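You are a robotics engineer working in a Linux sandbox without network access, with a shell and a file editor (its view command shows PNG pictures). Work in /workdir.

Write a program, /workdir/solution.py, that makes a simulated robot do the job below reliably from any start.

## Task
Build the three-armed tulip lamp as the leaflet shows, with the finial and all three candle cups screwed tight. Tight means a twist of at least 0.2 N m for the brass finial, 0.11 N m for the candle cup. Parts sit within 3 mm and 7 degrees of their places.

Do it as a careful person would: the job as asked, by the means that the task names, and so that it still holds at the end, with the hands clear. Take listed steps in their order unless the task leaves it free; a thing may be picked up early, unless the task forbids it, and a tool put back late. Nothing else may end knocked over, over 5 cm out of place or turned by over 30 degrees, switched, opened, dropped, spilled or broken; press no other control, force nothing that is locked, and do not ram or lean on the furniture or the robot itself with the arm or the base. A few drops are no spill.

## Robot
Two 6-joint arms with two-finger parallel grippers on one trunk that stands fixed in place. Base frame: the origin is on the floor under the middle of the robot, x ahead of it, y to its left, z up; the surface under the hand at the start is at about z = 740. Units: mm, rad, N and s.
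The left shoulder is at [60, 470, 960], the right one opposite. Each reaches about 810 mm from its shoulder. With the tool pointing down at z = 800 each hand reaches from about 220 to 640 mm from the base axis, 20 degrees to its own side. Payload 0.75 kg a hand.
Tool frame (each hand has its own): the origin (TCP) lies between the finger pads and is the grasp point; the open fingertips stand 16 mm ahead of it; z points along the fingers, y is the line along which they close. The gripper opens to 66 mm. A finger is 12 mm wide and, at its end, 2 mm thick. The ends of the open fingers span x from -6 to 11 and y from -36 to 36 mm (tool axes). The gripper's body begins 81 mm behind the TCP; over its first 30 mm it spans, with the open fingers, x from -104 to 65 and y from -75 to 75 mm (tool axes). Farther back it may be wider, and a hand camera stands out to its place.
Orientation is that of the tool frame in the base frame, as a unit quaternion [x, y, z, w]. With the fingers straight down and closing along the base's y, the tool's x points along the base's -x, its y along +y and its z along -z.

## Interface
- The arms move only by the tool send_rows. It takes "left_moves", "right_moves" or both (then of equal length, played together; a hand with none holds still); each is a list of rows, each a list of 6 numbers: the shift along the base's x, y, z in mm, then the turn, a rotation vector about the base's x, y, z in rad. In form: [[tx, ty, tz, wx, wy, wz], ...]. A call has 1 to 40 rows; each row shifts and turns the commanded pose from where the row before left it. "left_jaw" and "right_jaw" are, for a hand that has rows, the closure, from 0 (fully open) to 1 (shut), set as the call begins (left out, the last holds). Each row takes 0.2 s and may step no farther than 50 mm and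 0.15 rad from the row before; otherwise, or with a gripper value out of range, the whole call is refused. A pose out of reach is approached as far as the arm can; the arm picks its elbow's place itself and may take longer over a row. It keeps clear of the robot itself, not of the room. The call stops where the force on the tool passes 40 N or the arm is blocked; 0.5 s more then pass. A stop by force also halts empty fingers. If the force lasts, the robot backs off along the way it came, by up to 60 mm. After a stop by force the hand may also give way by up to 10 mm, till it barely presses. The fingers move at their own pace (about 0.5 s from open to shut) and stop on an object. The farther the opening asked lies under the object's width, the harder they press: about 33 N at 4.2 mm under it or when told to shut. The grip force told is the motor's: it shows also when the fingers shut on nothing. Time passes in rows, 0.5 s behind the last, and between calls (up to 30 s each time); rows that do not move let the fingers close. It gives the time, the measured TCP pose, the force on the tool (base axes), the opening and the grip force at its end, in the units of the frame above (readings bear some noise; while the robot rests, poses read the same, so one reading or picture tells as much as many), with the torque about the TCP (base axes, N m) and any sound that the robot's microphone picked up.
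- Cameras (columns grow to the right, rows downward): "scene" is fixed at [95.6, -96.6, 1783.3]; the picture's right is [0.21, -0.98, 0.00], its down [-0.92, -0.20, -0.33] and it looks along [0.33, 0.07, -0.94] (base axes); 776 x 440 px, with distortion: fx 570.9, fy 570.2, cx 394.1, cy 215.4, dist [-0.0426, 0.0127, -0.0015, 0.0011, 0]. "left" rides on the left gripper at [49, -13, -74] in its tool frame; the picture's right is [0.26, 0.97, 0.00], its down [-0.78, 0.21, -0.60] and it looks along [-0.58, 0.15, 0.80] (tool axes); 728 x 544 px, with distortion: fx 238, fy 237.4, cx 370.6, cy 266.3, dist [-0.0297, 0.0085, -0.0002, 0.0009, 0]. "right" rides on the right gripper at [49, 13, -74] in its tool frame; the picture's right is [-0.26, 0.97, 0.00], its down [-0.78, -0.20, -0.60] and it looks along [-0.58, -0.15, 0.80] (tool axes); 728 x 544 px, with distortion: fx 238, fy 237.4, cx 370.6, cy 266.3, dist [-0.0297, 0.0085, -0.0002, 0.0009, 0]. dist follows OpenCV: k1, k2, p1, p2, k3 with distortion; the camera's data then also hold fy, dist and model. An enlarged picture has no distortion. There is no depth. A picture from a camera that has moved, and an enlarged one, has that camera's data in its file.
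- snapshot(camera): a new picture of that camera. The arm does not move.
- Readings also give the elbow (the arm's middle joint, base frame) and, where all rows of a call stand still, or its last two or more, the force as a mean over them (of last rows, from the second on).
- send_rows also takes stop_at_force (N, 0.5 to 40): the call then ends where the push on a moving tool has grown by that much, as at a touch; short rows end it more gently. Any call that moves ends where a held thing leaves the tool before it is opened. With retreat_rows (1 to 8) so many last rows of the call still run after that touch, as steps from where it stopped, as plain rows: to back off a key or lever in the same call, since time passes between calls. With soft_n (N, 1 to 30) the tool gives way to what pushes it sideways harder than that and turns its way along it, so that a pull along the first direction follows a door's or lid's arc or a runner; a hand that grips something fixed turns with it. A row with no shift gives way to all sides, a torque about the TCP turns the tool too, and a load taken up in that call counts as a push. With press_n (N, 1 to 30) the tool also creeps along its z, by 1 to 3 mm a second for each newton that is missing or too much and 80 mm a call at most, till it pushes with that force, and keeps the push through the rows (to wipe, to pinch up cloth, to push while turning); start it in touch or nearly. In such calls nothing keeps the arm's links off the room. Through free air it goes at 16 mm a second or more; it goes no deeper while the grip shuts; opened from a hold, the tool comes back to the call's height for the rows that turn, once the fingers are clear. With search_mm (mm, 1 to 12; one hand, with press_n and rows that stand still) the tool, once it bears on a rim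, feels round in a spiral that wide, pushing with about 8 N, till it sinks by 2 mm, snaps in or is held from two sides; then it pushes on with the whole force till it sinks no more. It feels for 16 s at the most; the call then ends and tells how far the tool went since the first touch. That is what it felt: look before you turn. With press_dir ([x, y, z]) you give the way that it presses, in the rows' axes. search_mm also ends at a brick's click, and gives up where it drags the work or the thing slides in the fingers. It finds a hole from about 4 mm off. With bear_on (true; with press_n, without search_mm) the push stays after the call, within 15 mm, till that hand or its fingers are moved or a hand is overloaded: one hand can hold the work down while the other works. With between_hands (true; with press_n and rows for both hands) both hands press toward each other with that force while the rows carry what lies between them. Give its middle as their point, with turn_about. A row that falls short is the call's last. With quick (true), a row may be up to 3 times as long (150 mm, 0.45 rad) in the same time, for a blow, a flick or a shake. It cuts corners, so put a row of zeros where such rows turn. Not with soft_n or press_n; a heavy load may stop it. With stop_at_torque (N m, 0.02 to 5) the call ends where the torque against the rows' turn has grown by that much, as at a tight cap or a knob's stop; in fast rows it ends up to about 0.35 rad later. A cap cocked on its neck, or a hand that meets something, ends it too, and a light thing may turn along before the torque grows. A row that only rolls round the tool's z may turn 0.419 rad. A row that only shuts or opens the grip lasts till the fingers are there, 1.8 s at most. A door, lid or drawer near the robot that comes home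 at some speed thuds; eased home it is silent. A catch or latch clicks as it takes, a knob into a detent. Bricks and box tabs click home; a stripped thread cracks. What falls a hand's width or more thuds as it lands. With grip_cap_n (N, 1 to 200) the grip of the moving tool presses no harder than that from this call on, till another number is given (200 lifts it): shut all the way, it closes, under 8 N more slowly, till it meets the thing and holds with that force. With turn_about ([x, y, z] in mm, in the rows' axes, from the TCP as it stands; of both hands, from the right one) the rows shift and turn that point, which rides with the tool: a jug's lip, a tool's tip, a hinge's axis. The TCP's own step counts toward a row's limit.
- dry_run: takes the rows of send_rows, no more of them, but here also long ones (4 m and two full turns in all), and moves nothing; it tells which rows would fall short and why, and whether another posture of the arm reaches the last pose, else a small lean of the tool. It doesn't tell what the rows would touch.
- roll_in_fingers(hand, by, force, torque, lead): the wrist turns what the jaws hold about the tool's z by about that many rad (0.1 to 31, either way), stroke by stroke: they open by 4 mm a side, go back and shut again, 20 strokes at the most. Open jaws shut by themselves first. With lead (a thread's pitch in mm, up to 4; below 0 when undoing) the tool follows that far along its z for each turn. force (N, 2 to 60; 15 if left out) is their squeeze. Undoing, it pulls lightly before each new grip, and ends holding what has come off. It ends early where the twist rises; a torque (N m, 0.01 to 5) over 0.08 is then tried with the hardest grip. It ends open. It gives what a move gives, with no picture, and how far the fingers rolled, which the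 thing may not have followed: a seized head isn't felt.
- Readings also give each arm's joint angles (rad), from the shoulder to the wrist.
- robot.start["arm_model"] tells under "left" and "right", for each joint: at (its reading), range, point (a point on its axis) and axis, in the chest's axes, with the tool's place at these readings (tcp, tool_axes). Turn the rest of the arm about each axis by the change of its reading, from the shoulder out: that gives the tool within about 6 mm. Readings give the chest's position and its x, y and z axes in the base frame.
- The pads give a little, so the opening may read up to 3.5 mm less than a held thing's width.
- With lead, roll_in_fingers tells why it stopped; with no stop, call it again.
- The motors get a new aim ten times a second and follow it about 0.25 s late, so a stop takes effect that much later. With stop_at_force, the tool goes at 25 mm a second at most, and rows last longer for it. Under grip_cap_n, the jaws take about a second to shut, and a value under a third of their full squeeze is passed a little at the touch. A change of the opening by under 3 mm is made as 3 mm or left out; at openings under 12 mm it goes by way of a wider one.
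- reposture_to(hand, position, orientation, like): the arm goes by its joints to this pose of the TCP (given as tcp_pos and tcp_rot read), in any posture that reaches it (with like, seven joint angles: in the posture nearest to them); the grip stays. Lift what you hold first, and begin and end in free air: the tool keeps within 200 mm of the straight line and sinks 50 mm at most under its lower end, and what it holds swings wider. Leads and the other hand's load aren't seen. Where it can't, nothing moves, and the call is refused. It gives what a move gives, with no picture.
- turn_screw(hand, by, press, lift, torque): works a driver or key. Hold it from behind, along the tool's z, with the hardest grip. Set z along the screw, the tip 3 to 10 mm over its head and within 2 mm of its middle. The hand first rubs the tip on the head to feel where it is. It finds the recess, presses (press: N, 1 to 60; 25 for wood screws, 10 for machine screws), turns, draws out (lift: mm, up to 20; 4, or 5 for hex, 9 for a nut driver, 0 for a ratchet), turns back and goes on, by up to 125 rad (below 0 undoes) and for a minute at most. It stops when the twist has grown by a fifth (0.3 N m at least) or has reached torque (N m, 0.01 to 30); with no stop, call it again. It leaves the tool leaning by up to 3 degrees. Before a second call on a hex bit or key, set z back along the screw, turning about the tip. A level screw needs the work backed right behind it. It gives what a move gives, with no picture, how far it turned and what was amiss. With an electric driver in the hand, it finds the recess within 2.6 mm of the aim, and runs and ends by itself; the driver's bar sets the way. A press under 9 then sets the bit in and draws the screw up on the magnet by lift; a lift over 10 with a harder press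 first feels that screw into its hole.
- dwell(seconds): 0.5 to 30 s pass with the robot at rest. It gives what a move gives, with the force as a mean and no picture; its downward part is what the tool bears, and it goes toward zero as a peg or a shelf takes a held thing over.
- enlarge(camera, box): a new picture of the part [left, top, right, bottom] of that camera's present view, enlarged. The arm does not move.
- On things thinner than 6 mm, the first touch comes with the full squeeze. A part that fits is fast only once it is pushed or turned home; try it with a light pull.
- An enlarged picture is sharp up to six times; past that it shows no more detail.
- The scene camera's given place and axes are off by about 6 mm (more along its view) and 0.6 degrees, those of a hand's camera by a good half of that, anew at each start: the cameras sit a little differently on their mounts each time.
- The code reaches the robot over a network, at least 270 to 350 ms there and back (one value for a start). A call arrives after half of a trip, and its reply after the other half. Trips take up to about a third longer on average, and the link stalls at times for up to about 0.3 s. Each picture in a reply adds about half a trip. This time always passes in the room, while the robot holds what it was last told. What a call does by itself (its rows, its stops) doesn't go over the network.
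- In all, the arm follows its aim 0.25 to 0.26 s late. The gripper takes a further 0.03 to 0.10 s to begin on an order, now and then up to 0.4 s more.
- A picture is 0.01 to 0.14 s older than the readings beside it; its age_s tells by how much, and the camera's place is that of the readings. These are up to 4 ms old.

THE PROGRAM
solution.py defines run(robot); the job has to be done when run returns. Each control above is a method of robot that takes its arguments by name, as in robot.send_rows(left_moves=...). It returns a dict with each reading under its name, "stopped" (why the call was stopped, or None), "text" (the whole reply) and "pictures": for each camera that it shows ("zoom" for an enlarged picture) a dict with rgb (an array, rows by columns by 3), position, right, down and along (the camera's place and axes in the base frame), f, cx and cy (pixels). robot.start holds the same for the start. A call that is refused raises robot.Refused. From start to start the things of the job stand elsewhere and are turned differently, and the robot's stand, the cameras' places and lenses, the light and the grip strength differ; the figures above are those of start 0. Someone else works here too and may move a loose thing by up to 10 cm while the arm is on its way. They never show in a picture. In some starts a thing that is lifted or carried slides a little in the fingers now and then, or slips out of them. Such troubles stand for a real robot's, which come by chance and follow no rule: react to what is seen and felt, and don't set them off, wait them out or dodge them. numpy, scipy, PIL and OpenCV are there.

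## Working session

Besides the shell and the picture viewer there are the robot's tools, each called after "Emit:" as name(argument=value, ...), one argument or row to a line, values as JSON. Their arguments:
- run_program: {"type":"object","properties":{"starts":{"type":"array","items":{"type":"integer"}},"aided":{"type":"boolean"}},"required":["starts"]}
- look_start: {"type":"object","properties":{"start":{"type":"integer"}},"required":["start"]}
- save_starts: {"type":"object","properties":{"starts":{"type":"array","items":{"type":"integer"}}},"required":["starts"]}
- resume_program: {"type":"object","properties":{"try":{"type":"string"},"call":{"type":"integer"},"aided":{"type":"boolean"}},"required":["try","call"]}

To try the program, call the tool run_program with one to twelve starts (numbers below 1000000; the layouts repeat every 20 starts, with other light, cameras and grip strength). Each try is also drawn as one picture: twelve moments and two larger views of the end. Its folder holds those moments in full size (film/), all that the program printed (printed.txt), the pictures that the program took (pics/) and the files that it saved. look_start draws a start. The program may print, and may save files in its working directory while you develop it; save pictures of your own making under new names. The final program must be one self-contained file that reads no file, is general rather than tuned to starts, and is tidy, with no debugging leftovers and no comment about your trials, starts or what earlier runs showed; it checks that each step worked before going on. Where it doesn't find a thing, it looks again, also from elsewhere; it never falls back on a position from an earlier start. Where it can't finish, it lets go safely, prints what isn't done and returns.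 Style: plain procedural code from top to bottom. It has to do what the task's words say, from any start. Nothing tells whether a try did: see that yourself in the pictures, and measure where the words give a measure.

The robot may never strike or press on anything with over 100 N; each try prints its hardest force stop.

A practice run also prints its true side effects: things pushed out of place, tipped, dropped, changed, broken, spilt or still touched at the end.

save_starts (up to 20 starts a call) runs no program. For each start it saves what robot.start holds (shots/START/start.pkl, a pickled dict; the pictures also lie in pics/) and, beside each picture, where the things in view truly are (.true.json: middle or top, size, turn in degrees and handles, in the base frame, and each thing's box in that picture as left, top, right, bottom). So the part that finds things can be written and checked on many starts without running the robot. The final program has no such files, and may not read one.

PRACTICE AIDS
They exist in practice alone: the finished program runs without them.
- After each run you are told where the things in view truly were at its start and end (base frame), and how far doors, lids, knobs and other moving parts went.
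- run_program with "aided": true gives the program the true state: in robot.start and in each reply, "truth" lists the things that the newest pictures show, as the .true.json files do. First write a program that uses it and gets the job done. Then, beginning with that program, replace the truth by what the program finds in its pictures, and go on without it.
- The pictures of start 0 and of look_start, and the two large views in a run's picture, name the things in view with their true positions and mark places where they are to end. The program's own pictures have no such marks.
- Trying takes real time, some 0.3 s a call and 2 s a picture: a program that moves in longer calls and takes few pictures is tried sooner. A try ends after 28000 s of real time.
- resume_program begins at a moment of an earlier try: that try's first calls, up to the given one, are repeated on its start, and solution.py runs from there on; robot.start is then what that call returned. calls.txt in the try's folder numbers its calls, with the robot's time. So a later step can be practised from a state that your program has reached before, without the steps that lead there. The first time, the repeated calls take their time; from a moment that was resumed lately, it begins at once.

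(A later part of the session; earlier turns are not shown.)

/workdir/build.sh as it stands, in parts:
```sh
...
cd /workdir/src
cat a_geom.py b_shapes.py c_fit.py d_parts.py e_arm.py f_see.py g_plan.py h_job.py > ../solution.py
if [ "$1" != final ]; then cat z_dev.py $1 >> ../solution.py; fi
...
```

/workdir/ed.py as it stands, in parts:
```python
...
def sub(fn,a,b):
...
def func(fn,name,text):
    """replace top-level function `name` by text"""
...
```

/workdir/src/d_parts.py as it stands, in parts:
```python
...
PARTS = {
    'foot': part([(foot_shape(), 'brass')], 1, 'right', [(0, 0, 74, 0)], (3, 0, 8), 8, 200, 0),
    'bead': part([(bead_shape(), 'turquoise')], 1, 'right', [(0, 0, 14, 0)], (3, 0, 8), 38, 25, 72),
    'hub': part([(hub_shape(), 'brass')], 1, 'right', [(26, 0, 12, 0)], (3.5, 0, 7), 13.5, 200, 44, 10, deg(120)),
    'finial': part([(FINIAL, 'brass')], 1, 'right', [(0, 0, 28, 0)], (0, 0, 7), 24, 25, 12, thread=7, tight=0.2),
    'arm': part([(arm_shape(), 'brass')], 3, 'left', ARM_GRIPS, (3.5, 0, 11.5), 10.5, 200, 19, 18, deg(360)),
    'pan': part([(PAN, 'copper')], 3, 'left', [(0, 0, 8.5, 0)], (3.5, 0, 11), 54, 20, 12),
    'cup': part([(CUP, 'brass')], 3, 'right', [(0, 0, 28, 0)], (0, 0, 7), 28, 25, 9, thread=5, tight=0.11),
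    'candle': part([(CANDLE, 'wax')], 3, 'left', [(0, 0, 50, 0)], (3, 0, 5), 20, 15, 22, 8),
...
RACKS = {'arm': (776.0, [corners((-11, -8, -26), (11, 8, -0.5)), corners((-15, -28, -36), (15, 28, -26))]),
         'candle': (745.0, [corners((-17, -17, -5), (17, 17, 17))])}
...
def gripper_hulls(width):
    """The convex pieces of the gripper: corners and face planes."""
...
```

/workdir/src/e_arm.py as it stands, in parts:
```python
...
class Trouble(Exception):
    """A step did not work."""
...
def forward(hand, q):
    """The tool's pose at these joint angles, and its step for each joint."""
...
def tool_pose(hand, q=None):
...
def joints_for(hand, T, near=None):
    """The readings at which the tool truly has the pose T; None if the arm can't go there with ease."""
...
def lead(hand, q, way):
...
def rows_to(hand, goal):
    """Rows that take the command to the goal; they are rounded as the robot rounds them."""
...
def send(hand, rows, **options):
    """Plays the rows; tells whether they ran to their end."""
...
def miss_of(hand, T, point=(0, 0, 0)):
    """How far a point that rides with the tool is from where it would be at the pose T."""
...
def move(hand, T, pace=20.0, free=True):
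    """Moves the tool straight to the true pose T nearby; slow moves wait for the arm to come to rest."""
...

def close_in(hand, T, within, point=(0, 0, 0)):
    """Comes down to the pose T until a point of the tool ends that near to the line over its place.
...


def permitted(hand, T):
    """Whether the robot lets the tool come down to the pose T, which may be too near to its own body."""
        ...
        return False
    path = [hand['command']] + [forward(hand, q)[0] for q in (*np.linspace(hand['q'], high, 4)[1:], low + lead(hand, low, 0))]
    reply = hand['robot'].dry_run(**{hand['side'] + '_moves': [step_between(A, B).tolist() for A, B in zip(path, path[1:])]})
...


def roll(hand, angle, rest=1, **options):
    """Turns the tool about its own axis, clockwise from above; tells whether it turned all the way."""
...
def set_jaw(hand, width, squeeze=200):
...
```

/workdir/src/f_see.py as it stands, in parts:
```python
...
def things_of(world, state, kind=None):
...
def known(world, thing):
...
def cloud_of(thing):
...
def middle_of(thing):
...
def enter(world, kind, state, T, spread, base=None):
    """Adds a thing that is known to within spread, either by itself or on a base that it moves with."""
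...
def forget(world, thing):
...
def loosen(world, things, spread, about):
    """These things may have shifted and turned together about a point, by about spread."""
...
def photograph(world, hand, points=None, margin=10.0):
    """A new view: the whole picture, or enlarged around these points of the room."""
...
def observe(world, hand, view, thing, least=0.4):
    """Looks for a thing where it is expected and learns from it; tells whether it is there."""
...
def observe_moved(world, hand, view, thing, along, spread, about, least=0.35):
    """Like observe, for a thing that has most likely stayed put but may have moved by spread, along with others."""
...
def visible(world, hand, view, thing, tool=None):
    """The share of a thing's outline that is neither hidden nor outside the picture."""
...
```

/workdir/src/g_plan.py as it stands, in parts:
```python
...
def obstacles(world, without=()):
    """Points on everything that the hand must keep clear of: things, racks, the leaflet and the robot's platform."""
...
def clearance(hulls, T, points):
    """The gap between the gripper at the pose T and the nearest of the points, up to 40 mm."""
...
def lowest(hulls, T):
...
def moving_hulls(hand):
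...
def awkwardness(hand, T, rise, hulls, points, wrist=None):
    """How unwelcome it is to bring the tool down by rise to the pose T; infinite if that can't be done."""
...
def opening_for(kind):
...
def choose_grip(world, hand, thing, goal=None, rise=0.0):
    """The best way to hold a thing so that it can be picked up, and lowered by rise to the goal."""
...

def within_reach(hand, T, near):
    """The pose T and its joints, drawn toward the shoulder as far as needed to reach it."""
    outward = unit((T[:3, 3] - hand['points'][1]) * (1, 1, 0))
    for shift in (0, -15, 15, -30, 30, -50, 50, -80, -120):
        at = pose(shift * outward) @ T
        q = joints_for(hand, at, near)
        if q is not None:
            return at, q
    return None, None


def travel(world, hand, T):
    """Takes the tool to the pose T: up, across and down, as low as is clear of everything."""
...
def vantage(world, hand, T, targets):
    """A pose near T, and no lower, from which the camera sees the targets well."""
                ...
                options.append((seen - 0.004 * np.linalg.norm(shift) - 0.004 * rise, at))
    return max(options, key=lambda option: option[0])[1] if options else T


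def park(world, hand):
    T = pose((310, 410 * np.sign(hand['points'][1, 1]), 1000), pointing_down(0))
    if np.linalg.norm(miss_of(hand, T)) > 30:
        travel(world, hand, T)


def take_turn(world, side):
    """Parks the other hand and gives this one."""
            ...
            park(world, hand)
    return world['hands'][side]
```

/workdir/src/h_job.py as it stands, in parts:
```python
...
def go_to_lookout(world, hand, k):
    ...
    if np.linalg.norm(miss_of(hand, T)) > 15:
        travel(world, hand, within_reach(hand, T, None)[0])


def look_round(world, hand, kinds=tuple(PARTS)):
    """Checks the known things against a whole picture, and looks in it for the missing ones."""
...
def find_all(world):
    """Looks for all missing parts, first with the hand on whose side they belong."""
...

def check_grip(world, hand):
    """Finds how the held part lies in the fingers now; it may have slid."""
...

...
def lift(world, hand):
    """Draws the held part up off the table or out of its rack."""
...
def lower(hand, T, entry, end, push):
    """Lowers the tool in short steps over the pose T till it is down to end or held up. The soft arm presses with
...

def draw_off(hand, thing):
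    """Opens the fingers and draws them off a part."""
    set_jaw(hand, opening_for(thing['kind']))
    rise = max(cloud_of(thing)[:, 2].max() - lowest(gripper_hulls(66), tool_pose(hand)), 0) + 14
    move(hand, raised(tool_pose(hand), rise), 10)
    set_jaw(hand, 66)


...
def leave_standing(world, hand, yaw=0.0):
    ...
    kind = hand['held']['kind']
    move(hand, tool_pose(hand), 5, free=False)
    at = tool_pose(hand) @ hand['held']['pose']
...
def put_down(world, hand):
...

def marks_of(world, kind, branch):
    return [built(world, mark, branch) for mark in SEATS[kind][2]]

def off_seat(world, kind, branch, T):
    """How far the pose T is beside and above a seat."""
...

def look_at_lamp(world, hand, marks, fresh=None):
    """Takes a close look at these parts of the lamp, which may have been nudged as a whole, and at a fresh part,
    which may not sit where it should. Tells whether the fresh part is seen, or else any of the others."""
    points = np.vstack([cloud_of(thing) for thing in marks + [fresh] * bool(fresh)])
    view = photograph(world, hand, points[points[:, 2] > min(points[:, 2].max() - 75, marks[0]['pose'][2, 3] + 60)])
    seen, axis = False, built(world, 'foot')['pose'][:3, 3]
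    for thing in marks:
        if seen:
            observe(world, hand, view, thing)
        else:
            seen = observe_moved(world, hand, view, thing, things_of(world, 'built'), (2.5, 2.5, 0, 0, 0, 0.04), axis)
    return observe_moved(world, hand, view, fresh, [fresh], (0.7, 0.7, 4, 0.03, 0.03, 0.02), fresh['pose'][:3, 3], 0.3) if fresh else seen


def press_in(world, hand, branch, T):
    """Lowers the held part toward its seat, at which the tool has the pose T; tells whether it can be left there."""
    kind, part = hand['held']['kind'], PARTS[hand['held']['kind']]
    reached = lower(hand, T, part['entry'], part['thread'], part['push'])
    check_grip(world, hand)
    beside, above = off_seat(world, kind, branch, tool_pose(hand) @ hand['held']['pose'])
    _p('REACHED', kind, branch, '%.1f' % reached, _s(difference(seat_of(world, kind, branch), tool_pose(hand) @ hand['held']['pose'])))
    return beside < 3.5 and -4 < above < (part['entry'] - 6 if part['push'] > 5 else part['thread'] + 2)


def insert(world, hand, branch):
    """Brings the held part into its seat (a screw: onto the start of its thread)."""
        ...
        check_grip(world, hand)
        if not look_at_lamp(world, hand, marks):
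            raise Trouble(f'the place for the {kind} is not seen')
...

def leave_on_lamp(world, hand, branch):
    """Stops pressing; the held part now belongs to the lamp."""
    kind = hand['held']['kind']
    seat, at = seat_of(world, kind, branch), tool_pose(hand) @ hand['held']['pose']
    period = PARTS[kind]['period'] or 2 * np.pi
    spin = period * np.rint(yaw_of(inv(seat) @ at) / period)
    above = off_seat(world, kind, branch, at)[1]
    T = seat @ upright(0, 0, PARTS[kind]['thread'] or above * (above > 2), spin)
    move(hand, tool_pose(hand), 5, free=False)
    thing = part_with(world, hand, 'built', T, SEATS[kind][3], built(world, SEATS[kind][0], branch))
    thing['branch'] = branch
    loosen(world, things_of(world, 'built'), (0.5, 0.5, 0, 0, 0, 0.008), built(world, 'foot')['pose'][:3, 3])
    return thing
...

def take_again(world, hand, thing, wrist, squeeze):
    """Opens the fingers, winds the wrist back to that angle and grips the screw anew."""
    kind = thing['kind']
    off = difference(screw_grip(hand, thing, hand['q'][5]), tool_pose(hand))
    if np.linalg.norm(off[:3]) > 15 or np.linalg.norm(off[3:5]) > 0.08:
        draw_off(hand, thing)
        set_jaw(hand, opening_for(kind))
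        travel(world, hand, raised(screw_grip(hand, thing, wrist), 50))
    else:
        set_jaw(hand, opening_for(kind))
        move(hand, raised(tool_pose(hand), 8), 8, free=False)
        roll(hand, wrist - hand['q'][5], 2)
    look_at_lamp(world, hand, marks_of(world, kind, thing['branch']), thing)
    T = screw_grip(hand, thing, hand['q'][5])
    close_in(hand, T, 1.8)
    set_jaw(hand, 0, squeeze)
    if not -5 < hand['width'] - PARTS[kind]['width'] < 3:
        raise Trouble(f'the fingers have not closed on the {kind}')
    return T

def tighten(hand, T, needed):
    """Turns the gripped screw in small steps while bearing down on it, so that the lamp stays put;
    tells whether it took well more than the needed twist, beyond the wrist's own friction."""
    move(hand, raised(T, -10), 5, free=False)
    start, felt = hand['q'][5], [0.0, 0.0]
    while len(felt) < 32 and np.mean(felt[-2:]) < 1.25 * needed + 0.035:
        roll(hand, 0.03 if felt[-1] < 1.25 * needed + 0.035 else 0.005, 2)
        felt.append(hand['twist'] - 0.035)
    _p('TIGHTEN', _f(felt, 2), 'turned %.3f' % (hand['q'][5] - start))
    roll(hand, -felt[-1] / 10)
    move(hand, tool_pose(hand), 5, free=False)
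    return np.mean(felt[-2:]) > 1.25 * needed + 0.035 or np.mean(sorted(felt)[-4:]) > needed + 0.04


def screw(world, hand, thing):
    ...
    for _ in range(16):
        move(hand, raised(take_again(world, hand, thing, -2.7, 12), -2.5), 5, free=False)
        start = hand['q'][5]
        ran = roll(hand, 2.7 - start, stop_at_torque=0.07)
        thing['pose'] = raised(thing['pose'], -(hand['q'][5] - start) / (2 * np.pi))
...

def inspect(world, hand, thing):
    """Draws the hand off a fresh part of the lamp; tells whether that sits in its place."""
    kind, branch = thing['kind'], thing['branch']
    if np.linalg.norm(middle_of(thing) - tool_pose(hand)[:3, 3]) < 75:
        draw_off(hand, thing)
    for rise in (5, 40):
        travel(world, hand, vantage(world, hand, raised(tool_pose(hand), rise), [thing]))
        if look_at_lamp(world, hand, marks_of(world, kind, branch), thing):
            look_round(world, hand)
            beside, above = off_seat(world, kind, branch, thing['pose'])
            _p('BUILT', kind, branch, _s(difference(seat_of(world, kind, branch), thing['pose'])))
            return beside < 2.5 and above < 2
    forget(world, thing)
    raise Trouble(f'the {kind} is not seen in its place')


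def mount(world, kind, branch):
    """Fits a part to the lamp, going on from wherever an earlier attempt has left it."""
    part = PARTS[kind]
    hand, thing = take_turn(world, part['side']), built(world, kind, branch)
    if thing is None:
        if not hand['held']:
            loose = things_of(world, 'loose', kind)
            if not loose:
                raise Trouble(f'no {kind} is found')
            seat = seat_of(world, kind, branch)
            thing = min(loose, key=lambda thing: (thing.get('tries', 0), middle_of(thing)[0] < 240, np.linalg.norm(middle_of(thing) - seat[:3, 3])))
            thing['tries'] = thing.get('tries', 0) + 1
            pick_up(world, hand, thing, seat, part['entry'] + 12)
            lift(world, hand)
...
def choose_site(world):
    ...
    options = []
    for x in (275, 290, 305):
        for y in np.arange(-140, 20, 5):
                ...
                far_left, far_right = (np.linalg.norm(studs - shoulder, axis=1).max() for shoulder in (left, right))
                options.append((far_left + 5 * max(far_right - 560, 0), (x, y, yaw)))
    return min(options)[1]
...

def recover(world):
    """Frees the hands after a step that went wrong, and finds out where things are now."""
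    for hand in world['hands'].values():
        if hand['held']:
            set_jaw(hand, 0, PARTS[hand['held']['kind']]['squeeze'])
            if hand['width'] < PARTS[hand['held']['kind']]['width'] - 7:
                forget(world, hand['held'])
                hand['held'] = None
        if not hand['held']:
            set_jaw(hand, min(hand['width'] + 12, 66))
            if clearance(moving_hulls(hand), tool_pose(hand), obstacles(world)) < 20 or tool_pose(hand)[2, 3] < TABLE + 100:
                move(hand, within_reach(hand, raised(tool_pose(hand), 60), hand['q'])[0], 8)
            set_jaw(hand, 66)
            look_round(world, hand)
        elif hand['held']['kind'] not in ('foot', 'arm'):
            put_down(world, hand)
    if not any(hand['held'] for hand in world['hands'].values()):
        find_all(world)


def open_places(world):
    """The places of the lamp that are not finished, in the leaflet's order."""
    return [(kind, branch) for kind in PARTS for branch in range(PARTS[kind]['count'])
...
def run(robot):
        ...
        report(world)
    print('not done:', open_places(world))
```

```bash
cd /workdir && grep -h "friction" runs/020_start*/dev.txt | cut -d' ' -f1-3,20-40 | cut -c1-120 | tail -12; python3 - <<'E'
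from ed import *
sub('d_parts.py',"thread=5, tight=0.11","thread=3, tight=0.11")
sub('e_arm.py','''def close_in(''','''def relax(hand, sink=0.0):
    """Takes the strain off the joints, so that the tool stays put, or bears down a little, when it is shaken."""
    hand['way'] = np.zeros(6)
    send(hand, rows_to(hand, raised(forward(hand, hand['q'] + lead(hand, hand['q'], 0))[0], -sink)) + [[0.0] * 6] * 2)


def close_in(''')
sub('e_arm.py',"low + lead(hand, low, 0))]","low + lead(hand, low, np.sign(low - high)))]")
sub('g_plan.py',"""    return max(options, key=lambda option: option[0])[1] if options else T
""","""    return next((at for _, at in sorted(options, key=lambda option: -option[0]) if at[0, 3] > 270 or permitted(hand, at)), T)


def viewpoint(world, hand, thing, marks=()):
    \"\"\"A pose anywhere over a thing from which the camera sees it, and these marks, well.\"\"\"
    points, hulls = obstacles(world), moving_hulls(hand)
    top = np.r_[middle_of(thing)[:2], cloud_of(thing)[:, 2].max()]
    poses = [pose(top + rise * UP, pointing_down(yaw, tilt)) for rise in (45, 90, 150) for yaw in deg(np.arange(0, 360, 30)) for tilt in deg([0, 20])]
    options = sorted([(awkwardness(hand, T, 20, hulls, points) + 0.02 * (T[2, 3] - top[2]), T) for T in poses], key=lambda option: option[0])
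    options = [(cost - 8 * np.mean([visible(world, hand, hand['lens'], other, T) for other in (thing, thing, *marks)]), T)
               for cost, T in options[:10] if np.isfinite(cost)]
    if not options:
        raise Trouble(f"the {hand['side']} hand can't get a look at the {thing['kind']}")
    return min(options, key=lambda option: option[0])[1]
""")
func('h_job.py','pick_up','''
def reach_for(world, hand, thing, goal=None, rise=0.0):
    """Takes a close look at a thing and shuts the fingers on it in a way that suits its goal; gives that grip."""
    kind, part = thing['kind'], PARTS[thing['kind']]
    set_jaw(hand, opening_for(kind))
    grip = choose_grip(world, hand, thing, goal, rise)
    set_jaw(hand, 66)
    travel(world, hand, vantage(world, hand, clear_above(thing['pose'] @ grip, thing, 22), [thing]))
    look_round(world, hand)
    if not known(world, thing) or not observe(world, hand, photograph(world, hand, cloud_of(thing)), thing, 0.3):
        raise Trouble(f'the {kind} is no longer where it was')
    set_jaw(hand, opening_for(kind))
    T = thing['pose'] @ grip
    if np.isinf(awkwardness(hand, T, 40, moving_hulls(hand), obstacles(world, [thing]))) or not permitted(hand, T):
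        grip = choose_grip(world, hand, thing, goal, rise)
        T = thing['pose'] @ grip
    travel(world, hand, clear_above(T, thing, 14))
    if -miss_of(hand, T)[2] > 30:
        move(hand, raised(T, 22), 8)
    close_in(hand, T, 1.0, part['pad'])
    shut_on(hand, kind, part['squeeze'])
    return grip


def pick_up(world, hand, thing, goal=None, rise=0.0):
    """Grips a loose thing, which counts as held from now on."""
    kind, part = thing['kind'], PARTS[thing['kind']]
    grip = reach_for(world, hand, thing, goal, rise)
    if kind in RACKS:
        world['emptied'].append(dict(thing))
    in_hand = inv(tool_pose(hand)) @ thing['pose']
    in_hand[1, 3] -= carry(in_hand @ grip, part['pad'])[1]
    forget(world, thing)
    hand['held'] = enter(world, kind, 'held', in_hand, np.zeros(6))
    loosen(world, [hand['held']], (0.5, 0.25, 0.6, 0.006, 0.008, 0.015), part['pad'])
    check_grip(world, hand)
''')
sub('h_job.py','''def check_grip(''','''def clear_above(T, thing, gap):
    """The pose T, raised till the fingertips are that far over the top of a thing."""
    return raised(T, cloud_of(thing)[:, 2].max() - lowest(gripper_hulls(66), T) + gap)


def shut_on(hand, kind, squeeze):
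    relax(hand)
    set_jaw(hand, 0, squeeze)
    if not -5 < hand['width'] - PARTS[kind]['width'] < 3:
        raise Trouble(f'the fingers have not closed on the {kind}')


def check_grip(''')
func('h_job.py','draw_off','''
def draw_off(hand, thing):
    """Opens the fingers and draws them off a part."""
    set_jaw(hand, opening_for(thing['kind']))
    move(hand, within_reach(hand, clear_above(tool_pose(hand), thing, 14), hand['q'])[0], 10)
    set_jaw(hand, 66)
''')
s=open('src/h_job.py').read().replace("move(hand, tool_pose(hand), 5, free=False)","relax(hand)"); open('src/h_job.py','w').write(s)
sub('h_job.py','''def off_seat(''','''def with_riders(world, thing):
    """A part of the lamp and, if it is an arm, all that it carries."""
    riders = [built(world, kind, thing['branch']) for kind in ('pan', 'cup', 'candle', 'shade') if thing['kind'] == 'arm']
    return [thing] + [rider for rider in riders if rider]


def off_seat(''')
func('h_job.py','look_at_lamp','''
def look_at_lamp(world, hand, marks, fresh=None):
    """Takes a close look at these parts of the lamp, which may have been nudged as a whole, and at a fresh part,
    which may not sit where it should. Tells whether any of the marks is seen, and whether the fresh part is."""
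    points = np.vstack([cloud_of(thing) for thing in marks + [fresh] * bool(fresh)])
    view = photograph(world, hand, points[points[:, 2] > min(points[:, 2].max() - 75, marks[0]['pose'][2, 3] + 60)])
    seen, axis = False, built(world, 'foot')['pose'][:3, 3]
    for thing in marks:
        if seen:
            observe(world, hand, view, thing)
        else:
            seen = observe_moved(world, hand, view, thing, things_of(world, 'built'), (2.5, 2.5, 0, 0, 0, 0.04), axis)
    return seen, fresh and observe_moved(world, hand, view, fresh, with_riders(world, fresh), (0.7, 0.7, 4, 0.05, 0.05, 0.02), fresh['pose'][:3, 3], 0.3)


def find_lamp(world, hand):
    """Finds the lamp again after it may have been pushed or turned, and checks that its arms are still home."""
    stem = [thing for thing in (built(world, 'hub'), built(world, 'foot')) if thing]
    travel(world, hand, viewpoint(world, hand, stem[0]))
    view = photograph(world, hand)
    for thing, spread in zip(stem[::-1], ((12, 12, 0, 0, 0, 0.05), (0, 0, 0, 0, 0, 0.2))):
        observe_moved(world, hand, view, thing, things_of(world, 'built'), spread, stem[-1]['pose'][:3, 3])
    for arm in things_of(world, 'built', 'arm'):
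        arm['sound'] = inspect(world, hand, arm)
''')
sub('h_job.py',"if not look_at_lamp(world, hand, marks):","if not look_at_lamp(world, hand, marks)[0]:")
sub('h_job.py',"""(part['entry'] - 6 if part['push'] > 5 else part['thread'] + 2)""","""(0.6 * part['entry'] + 0.4 * part['thread'] if part['push'] > 5 or part['thread'] else 2.5)""")
sub('h_job.py',"return beside < 3.5 and -4 < above <","return beside < 5 and -6 < above <")
func('h_job.py','take_again','''
def take_again(world, hand, thing, wrist, squeeze):
    """Opens the fingers, winds the wrist back to that angle and grips the screw anew."""
    kind = thing['kind']
    off = difference(screw_grip(hand, thing, hand['q'][5]), tool_pose(hand))
    set_jaw(hand, opening_for(kind))
    if np.linalg.norm(off[:3]) < 15 and np.linalg.norm(off[3:5]) < 0.08:
        move(hand, raised(tool_pose(hand), 8), 8, free=False)
        roll(hand, wrist - hand['q'][5], 2)
    else:
        travel(world, hand, clear_above(screw_grip(hand, thing, wrist), thing, 10))
    if not any(look_at_lamp(world, hand, marks_of(world, kind, thing['branch']), thing)):
        raise Trouble(f'the {kind} is not where it was')
    T = screw_grip(hand, thing, hand['q'][5])
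    close_in(hand, T, 1.8)
    shut_on(hand, kind, squeeze)
    return T
''')
sub('h_job.py',"""        move(hand, raised(take_again(world, hand, thing, -2.7, 12), -2.5), 5, free=False)
""","""        take_again(world, hand, thing, -2.7, 12)
        relax(hand, 4)
""")
func('h_job.py','tighten','''
def tighten(hand, T, needed):
    """Turns the gripped screw in small steps while bearing down on it, so that the lamp stays put;
    tells whether it took well more than the needed twist, beyond the wrist's own friction."""
    move(hand, raised(T, -10), 5, free=False)
    start, felt, wanted = hand['q'][5], [0.0, 0.0], needed + 0.085
    while len(felt) < 32 and np.mean(felt[-2:]) < wanted:
        roll(hand, 0.03 if felt[-1] < wanted else 0.005, 2)
        felt.append(hand['twist'] - 0.035)
    _p('TIGHTEN', _f(felt, 2), 'turned %.3f' % (hand['q'][5] - start))
    roll(hand, -felt[-1] / 10)
    relax(hand, 2)
    return np.mean(felt[-2:]) >= wanted or np.mean(sorted(felt)[-4:]) > needed + 0.045
''')
func('h_job.py','inspect','''
def inspect(world, hand, thing):
    """Tells whether a part of the lamp sits in its place."""
    kind, branch = thing['kind'], thing['branch']
    marks = marks_of(world, kind, branch)
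    for near in (np.linalg.norm(middle_of(thing) - tool_pose(hand)[:3, 3]) < 100, False):
        travel(world, hand, vantage(world, hand, raised(tool_pose(hand), 5), [thing]) if near else viewpoint(world, hand, thing, marks[:1]))
        if look_at_lamp(world, hand, marks, thing)[1]:
            beside, above = off_seat(world, kind, branch, thing['pose'])
            _p('BUILT', kind, branch, _s(difference(seat_of(world, kind, branch), thing['pose'])))
            return beside < 2.5 and above < 2
    if len(with_riders(world, thing)) == 1:
        forget(world, thing)
    raise Trouble(f'the {kind} is not seen in its place')


def press_home(world, hand, thing):
    """Grips a part that has stuck above its seat and pushes it down."""
    kind, part = thing['kind'], PARTS[thing['kind']]
    grip = reach_for(world, hand, thing)
    seat = seated(world, kind, thing['branch'], thing['pose'])
    lower(hand, seat @ grip, np.inf, 0, part['push'])
    relax(hand)
    shift, stack = seat @ inv(thing['pose']), with_riders(world, thing)
    for other in stack:
        other['pose'] = shift @ other['pose']
    loosen(world, stack, SEATS[kind][3], seat[:3, 3])
    draw_off(hand, thing)
''')
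func('h_job.py','leave_on_lamp','''
def leave_on_lamp(world, hand, branch):
    """Stops pressing; the held part now belongs to the lamp."""
    kind, at = hand['held']['kind'], tool_pose(hand) @ hand['held']['pose']
    above = off_seat(world, kind, branch, at)[1]
    T = raised(seated(world, kind, branch, at), PARTS[kind]['thread'] or above * (above > 2.5))
    relax(hand)
    thing = part_with(world, hand, 'built', T, SEATS[kind][3], built(world, SEATS[kind][0], branch))
    thing['branch'] = branch
    loosen(world, things_of(world, 'built'), (0.5, 0.5, 0, 0, 0, 0.008), built(world, 'foot')['pose'][:3, 3])
    return thing
''')
sub('h_job.py','''def marks_of(''','''def seated(world, kind, branch, T):
    """The pose in its seat that a part takes from the pose T nearby."""
    seat, period = seat_of(world, kind, branch), PARTS[kind]['period'] or 0.001
    return seat @ upright(0, 0, 0, period * np.rint(yaw_of(inv(seat) @ T) / period))


def marks_of(''')
func('h_job.py','mount','''
def fetch(world, hand, kind, seat):
    """Lifts a loose part of this kind: one that has not been tried yet, is clear of the robot and near its seat."""
    loose = things_of(world, 'loose', kind)
    if not loose:
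        raise Trouble(f'no {kind} is found')
    thing = min(loose, key=lambda thing: (thing.get('tries', 0), middle_of(thing)[0] < 240, np.linalg.norm(middle_of(thing) - seat[:3, 3])))
    thing['tries'] = thing.get('tries', 0) + 1
    pick_up(world, hand, thing, seat, PARTS[kind]['entry'] + 12)
    lift(world, hand)


def mount(world, kind, branch):
    """Fits a part to the lamp, going on from wherever an earlier attempt has left it."""
    part = PARTS[kind]
    hand, thing = take_turn(world, part['side']), built(world, kind, branch)
    if thing is None:
        if not hand['held']:
            fetch(world, hand, kind, seat_of(world, kind, branch))
        insert(world, hand, branch)
        thing = leave_on_lamp(world, hand, branch)
        _save(world, 'in_%s%d' % (kind, branch))
        if not part['thread']:
            draw_off(hand, thing)
    for attempt in range(3):
        if part['thread'] and (attempt or not thing.get('tight')):
            screw(world, hand, thing)
            draw_off(hand, thing)
        elif attempt:
            press_home(world, hand, thing)
        if inspect(world, hand, thing):
            thing['sound'] = True
            look_round(world, hand)
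            if kind == 'cup':
                built(world, 'arm', branch)['sound'] = inspect(world, hand, built(world, 'arm', branch))
            _save(world, 'done_%s%d' % (kind, branch))
            return
    raise Trouble(f'the {kind} does not sit in its place')
''')
sub('h_job.py',"for x in (275, 290, 305):","for x in (265, 280, 295):")
sub('h_job.py',"max(far_right - 560, 0)","max(far_right - 550, 0)")
func('h_job.py','recover','''
def recover(world):
    """Frees the hands after a step that went wrong, and finds out where things are now."""
    hand = world['hands'][world['turn']]
    if hand['held']:
        set_jaw(hand, 0, PARTS[hand['held']['kind']]['squeeze'])
        if hand['width'] < PARTS[hand['held']['kind']]['width'] - 7:
            forget(world, hand['held'])
            hand['held'] = None
        elif hand['held']['kind'] in ('foot', 'arm'):
            return
        else:
            put_down(world, hand)
    set_jaw(hand, min(hand['width'] + 12, 66))
    if clearance(moving_hulls(hand), tool_pose(hand), obstacles(world)) < 15 or tool_pose(hand)[2, 3] < TABLE + 100:
        move(hand, within_reach(hand, raised(tool_pose(hand), 55), hand['q'])[0], 8)
    set_jaw(hand, 66)
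    look_round(world, hand)
    if built(world, 'foot'):
        find_lamp(world, hand)
    find_all(world)
''')
sub('g_plan.py',"""            park(world, hand)
    return world['hands'][side]""","""            park(world, hand)
    world['turn'] = side
    return world['hands'][side]""")
func('g_plan.py','within_reach','''
def within_reach(hand, T, near):
    """The pose T and its joints, drawn toward the shoulder as far as needed to reach it; T and None if that fails."""
    outward = unit((T[:3, 3] - hand['points'][1]) * (1, 1, 0))
    for shift in (0, -6, -15, 15, -30, 30, -50, 50, -80, -120):
        at = pose(shift * outward) @ T
        q = joints_for(hand, at, near)
        if q is not None:
            return at, q
    return T, None
''')
sub('h_job.py',"""    print('not done:', open_places(world))""","""    print('not done:', open_places(world))
    take_turn(world, None)""")
sub('g_plan.py',"return world['hands'][side]","return world['hands'].get(side)")
E
./build.sh && python3 -c "import solution"
```

```text
[64 166s] left (0.97 1.03 1.17 1.12 1.07 0.75) mount (4.69 -0.23 -2.91)(-1 3 -2)
[64 166s] right (0.87 0.98 1.06 0.94 0.89 0.98) mount (1.08 4.00 0.18)(-0 0 6)
[1316 2742s] left (0.96 0.96 1.04 1.18 0.70 0.56) mount (4.69 -0.23 -2.91)(-1 3 -2)
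[1316 2742s] right (0.79 0.93 1.01 0.57 1.04 1.18) mount (1.08 4.00 0.18)(-0 0 6)
[85 181s] left (0.87 0.94 1.15 0.89 1.10 0.81) mount (0.85 1.75 2.74)(-1 0 -4)
[85 181s] right (0.90 1.09 1.42 1.09 1.18 0.70) mount (2.21 -2.10 -2.54)(-1 -1 -1)
[1258 2544s] left (0.68 1.05 1.07 0.58 0.90 0.75) mount (0.85 1.75 2.74)(-1 0 -4)
[1258 2544s] right (0.59 0.94 0.93 0.98 0.78 1.04) mount (2.21 -2.10 -2.54)(-1 -1 -1)
[54 123s] left (0.84 0.93 1.19 1.06 1.00 0.98) mount (-0.47 1.56 2.67)(1 1 -6)
[54 123s] right (0.82 1.17 1.72 0.79 1.41 0.72) mount (0.74 -1.90 2.45)(1 -0 -1)
[787 1573s] left (0.66 0.93 0.96 1.13 0.74 1.02) mount (-0.47 1.56 2.67)(1 1 -6)
[787 1573s] right (0.61 0.88 1.12 0.60 1.05 0.99) mount (0.74 -1.90 2.45)(1 -0 -1)
1913 solution.py
```

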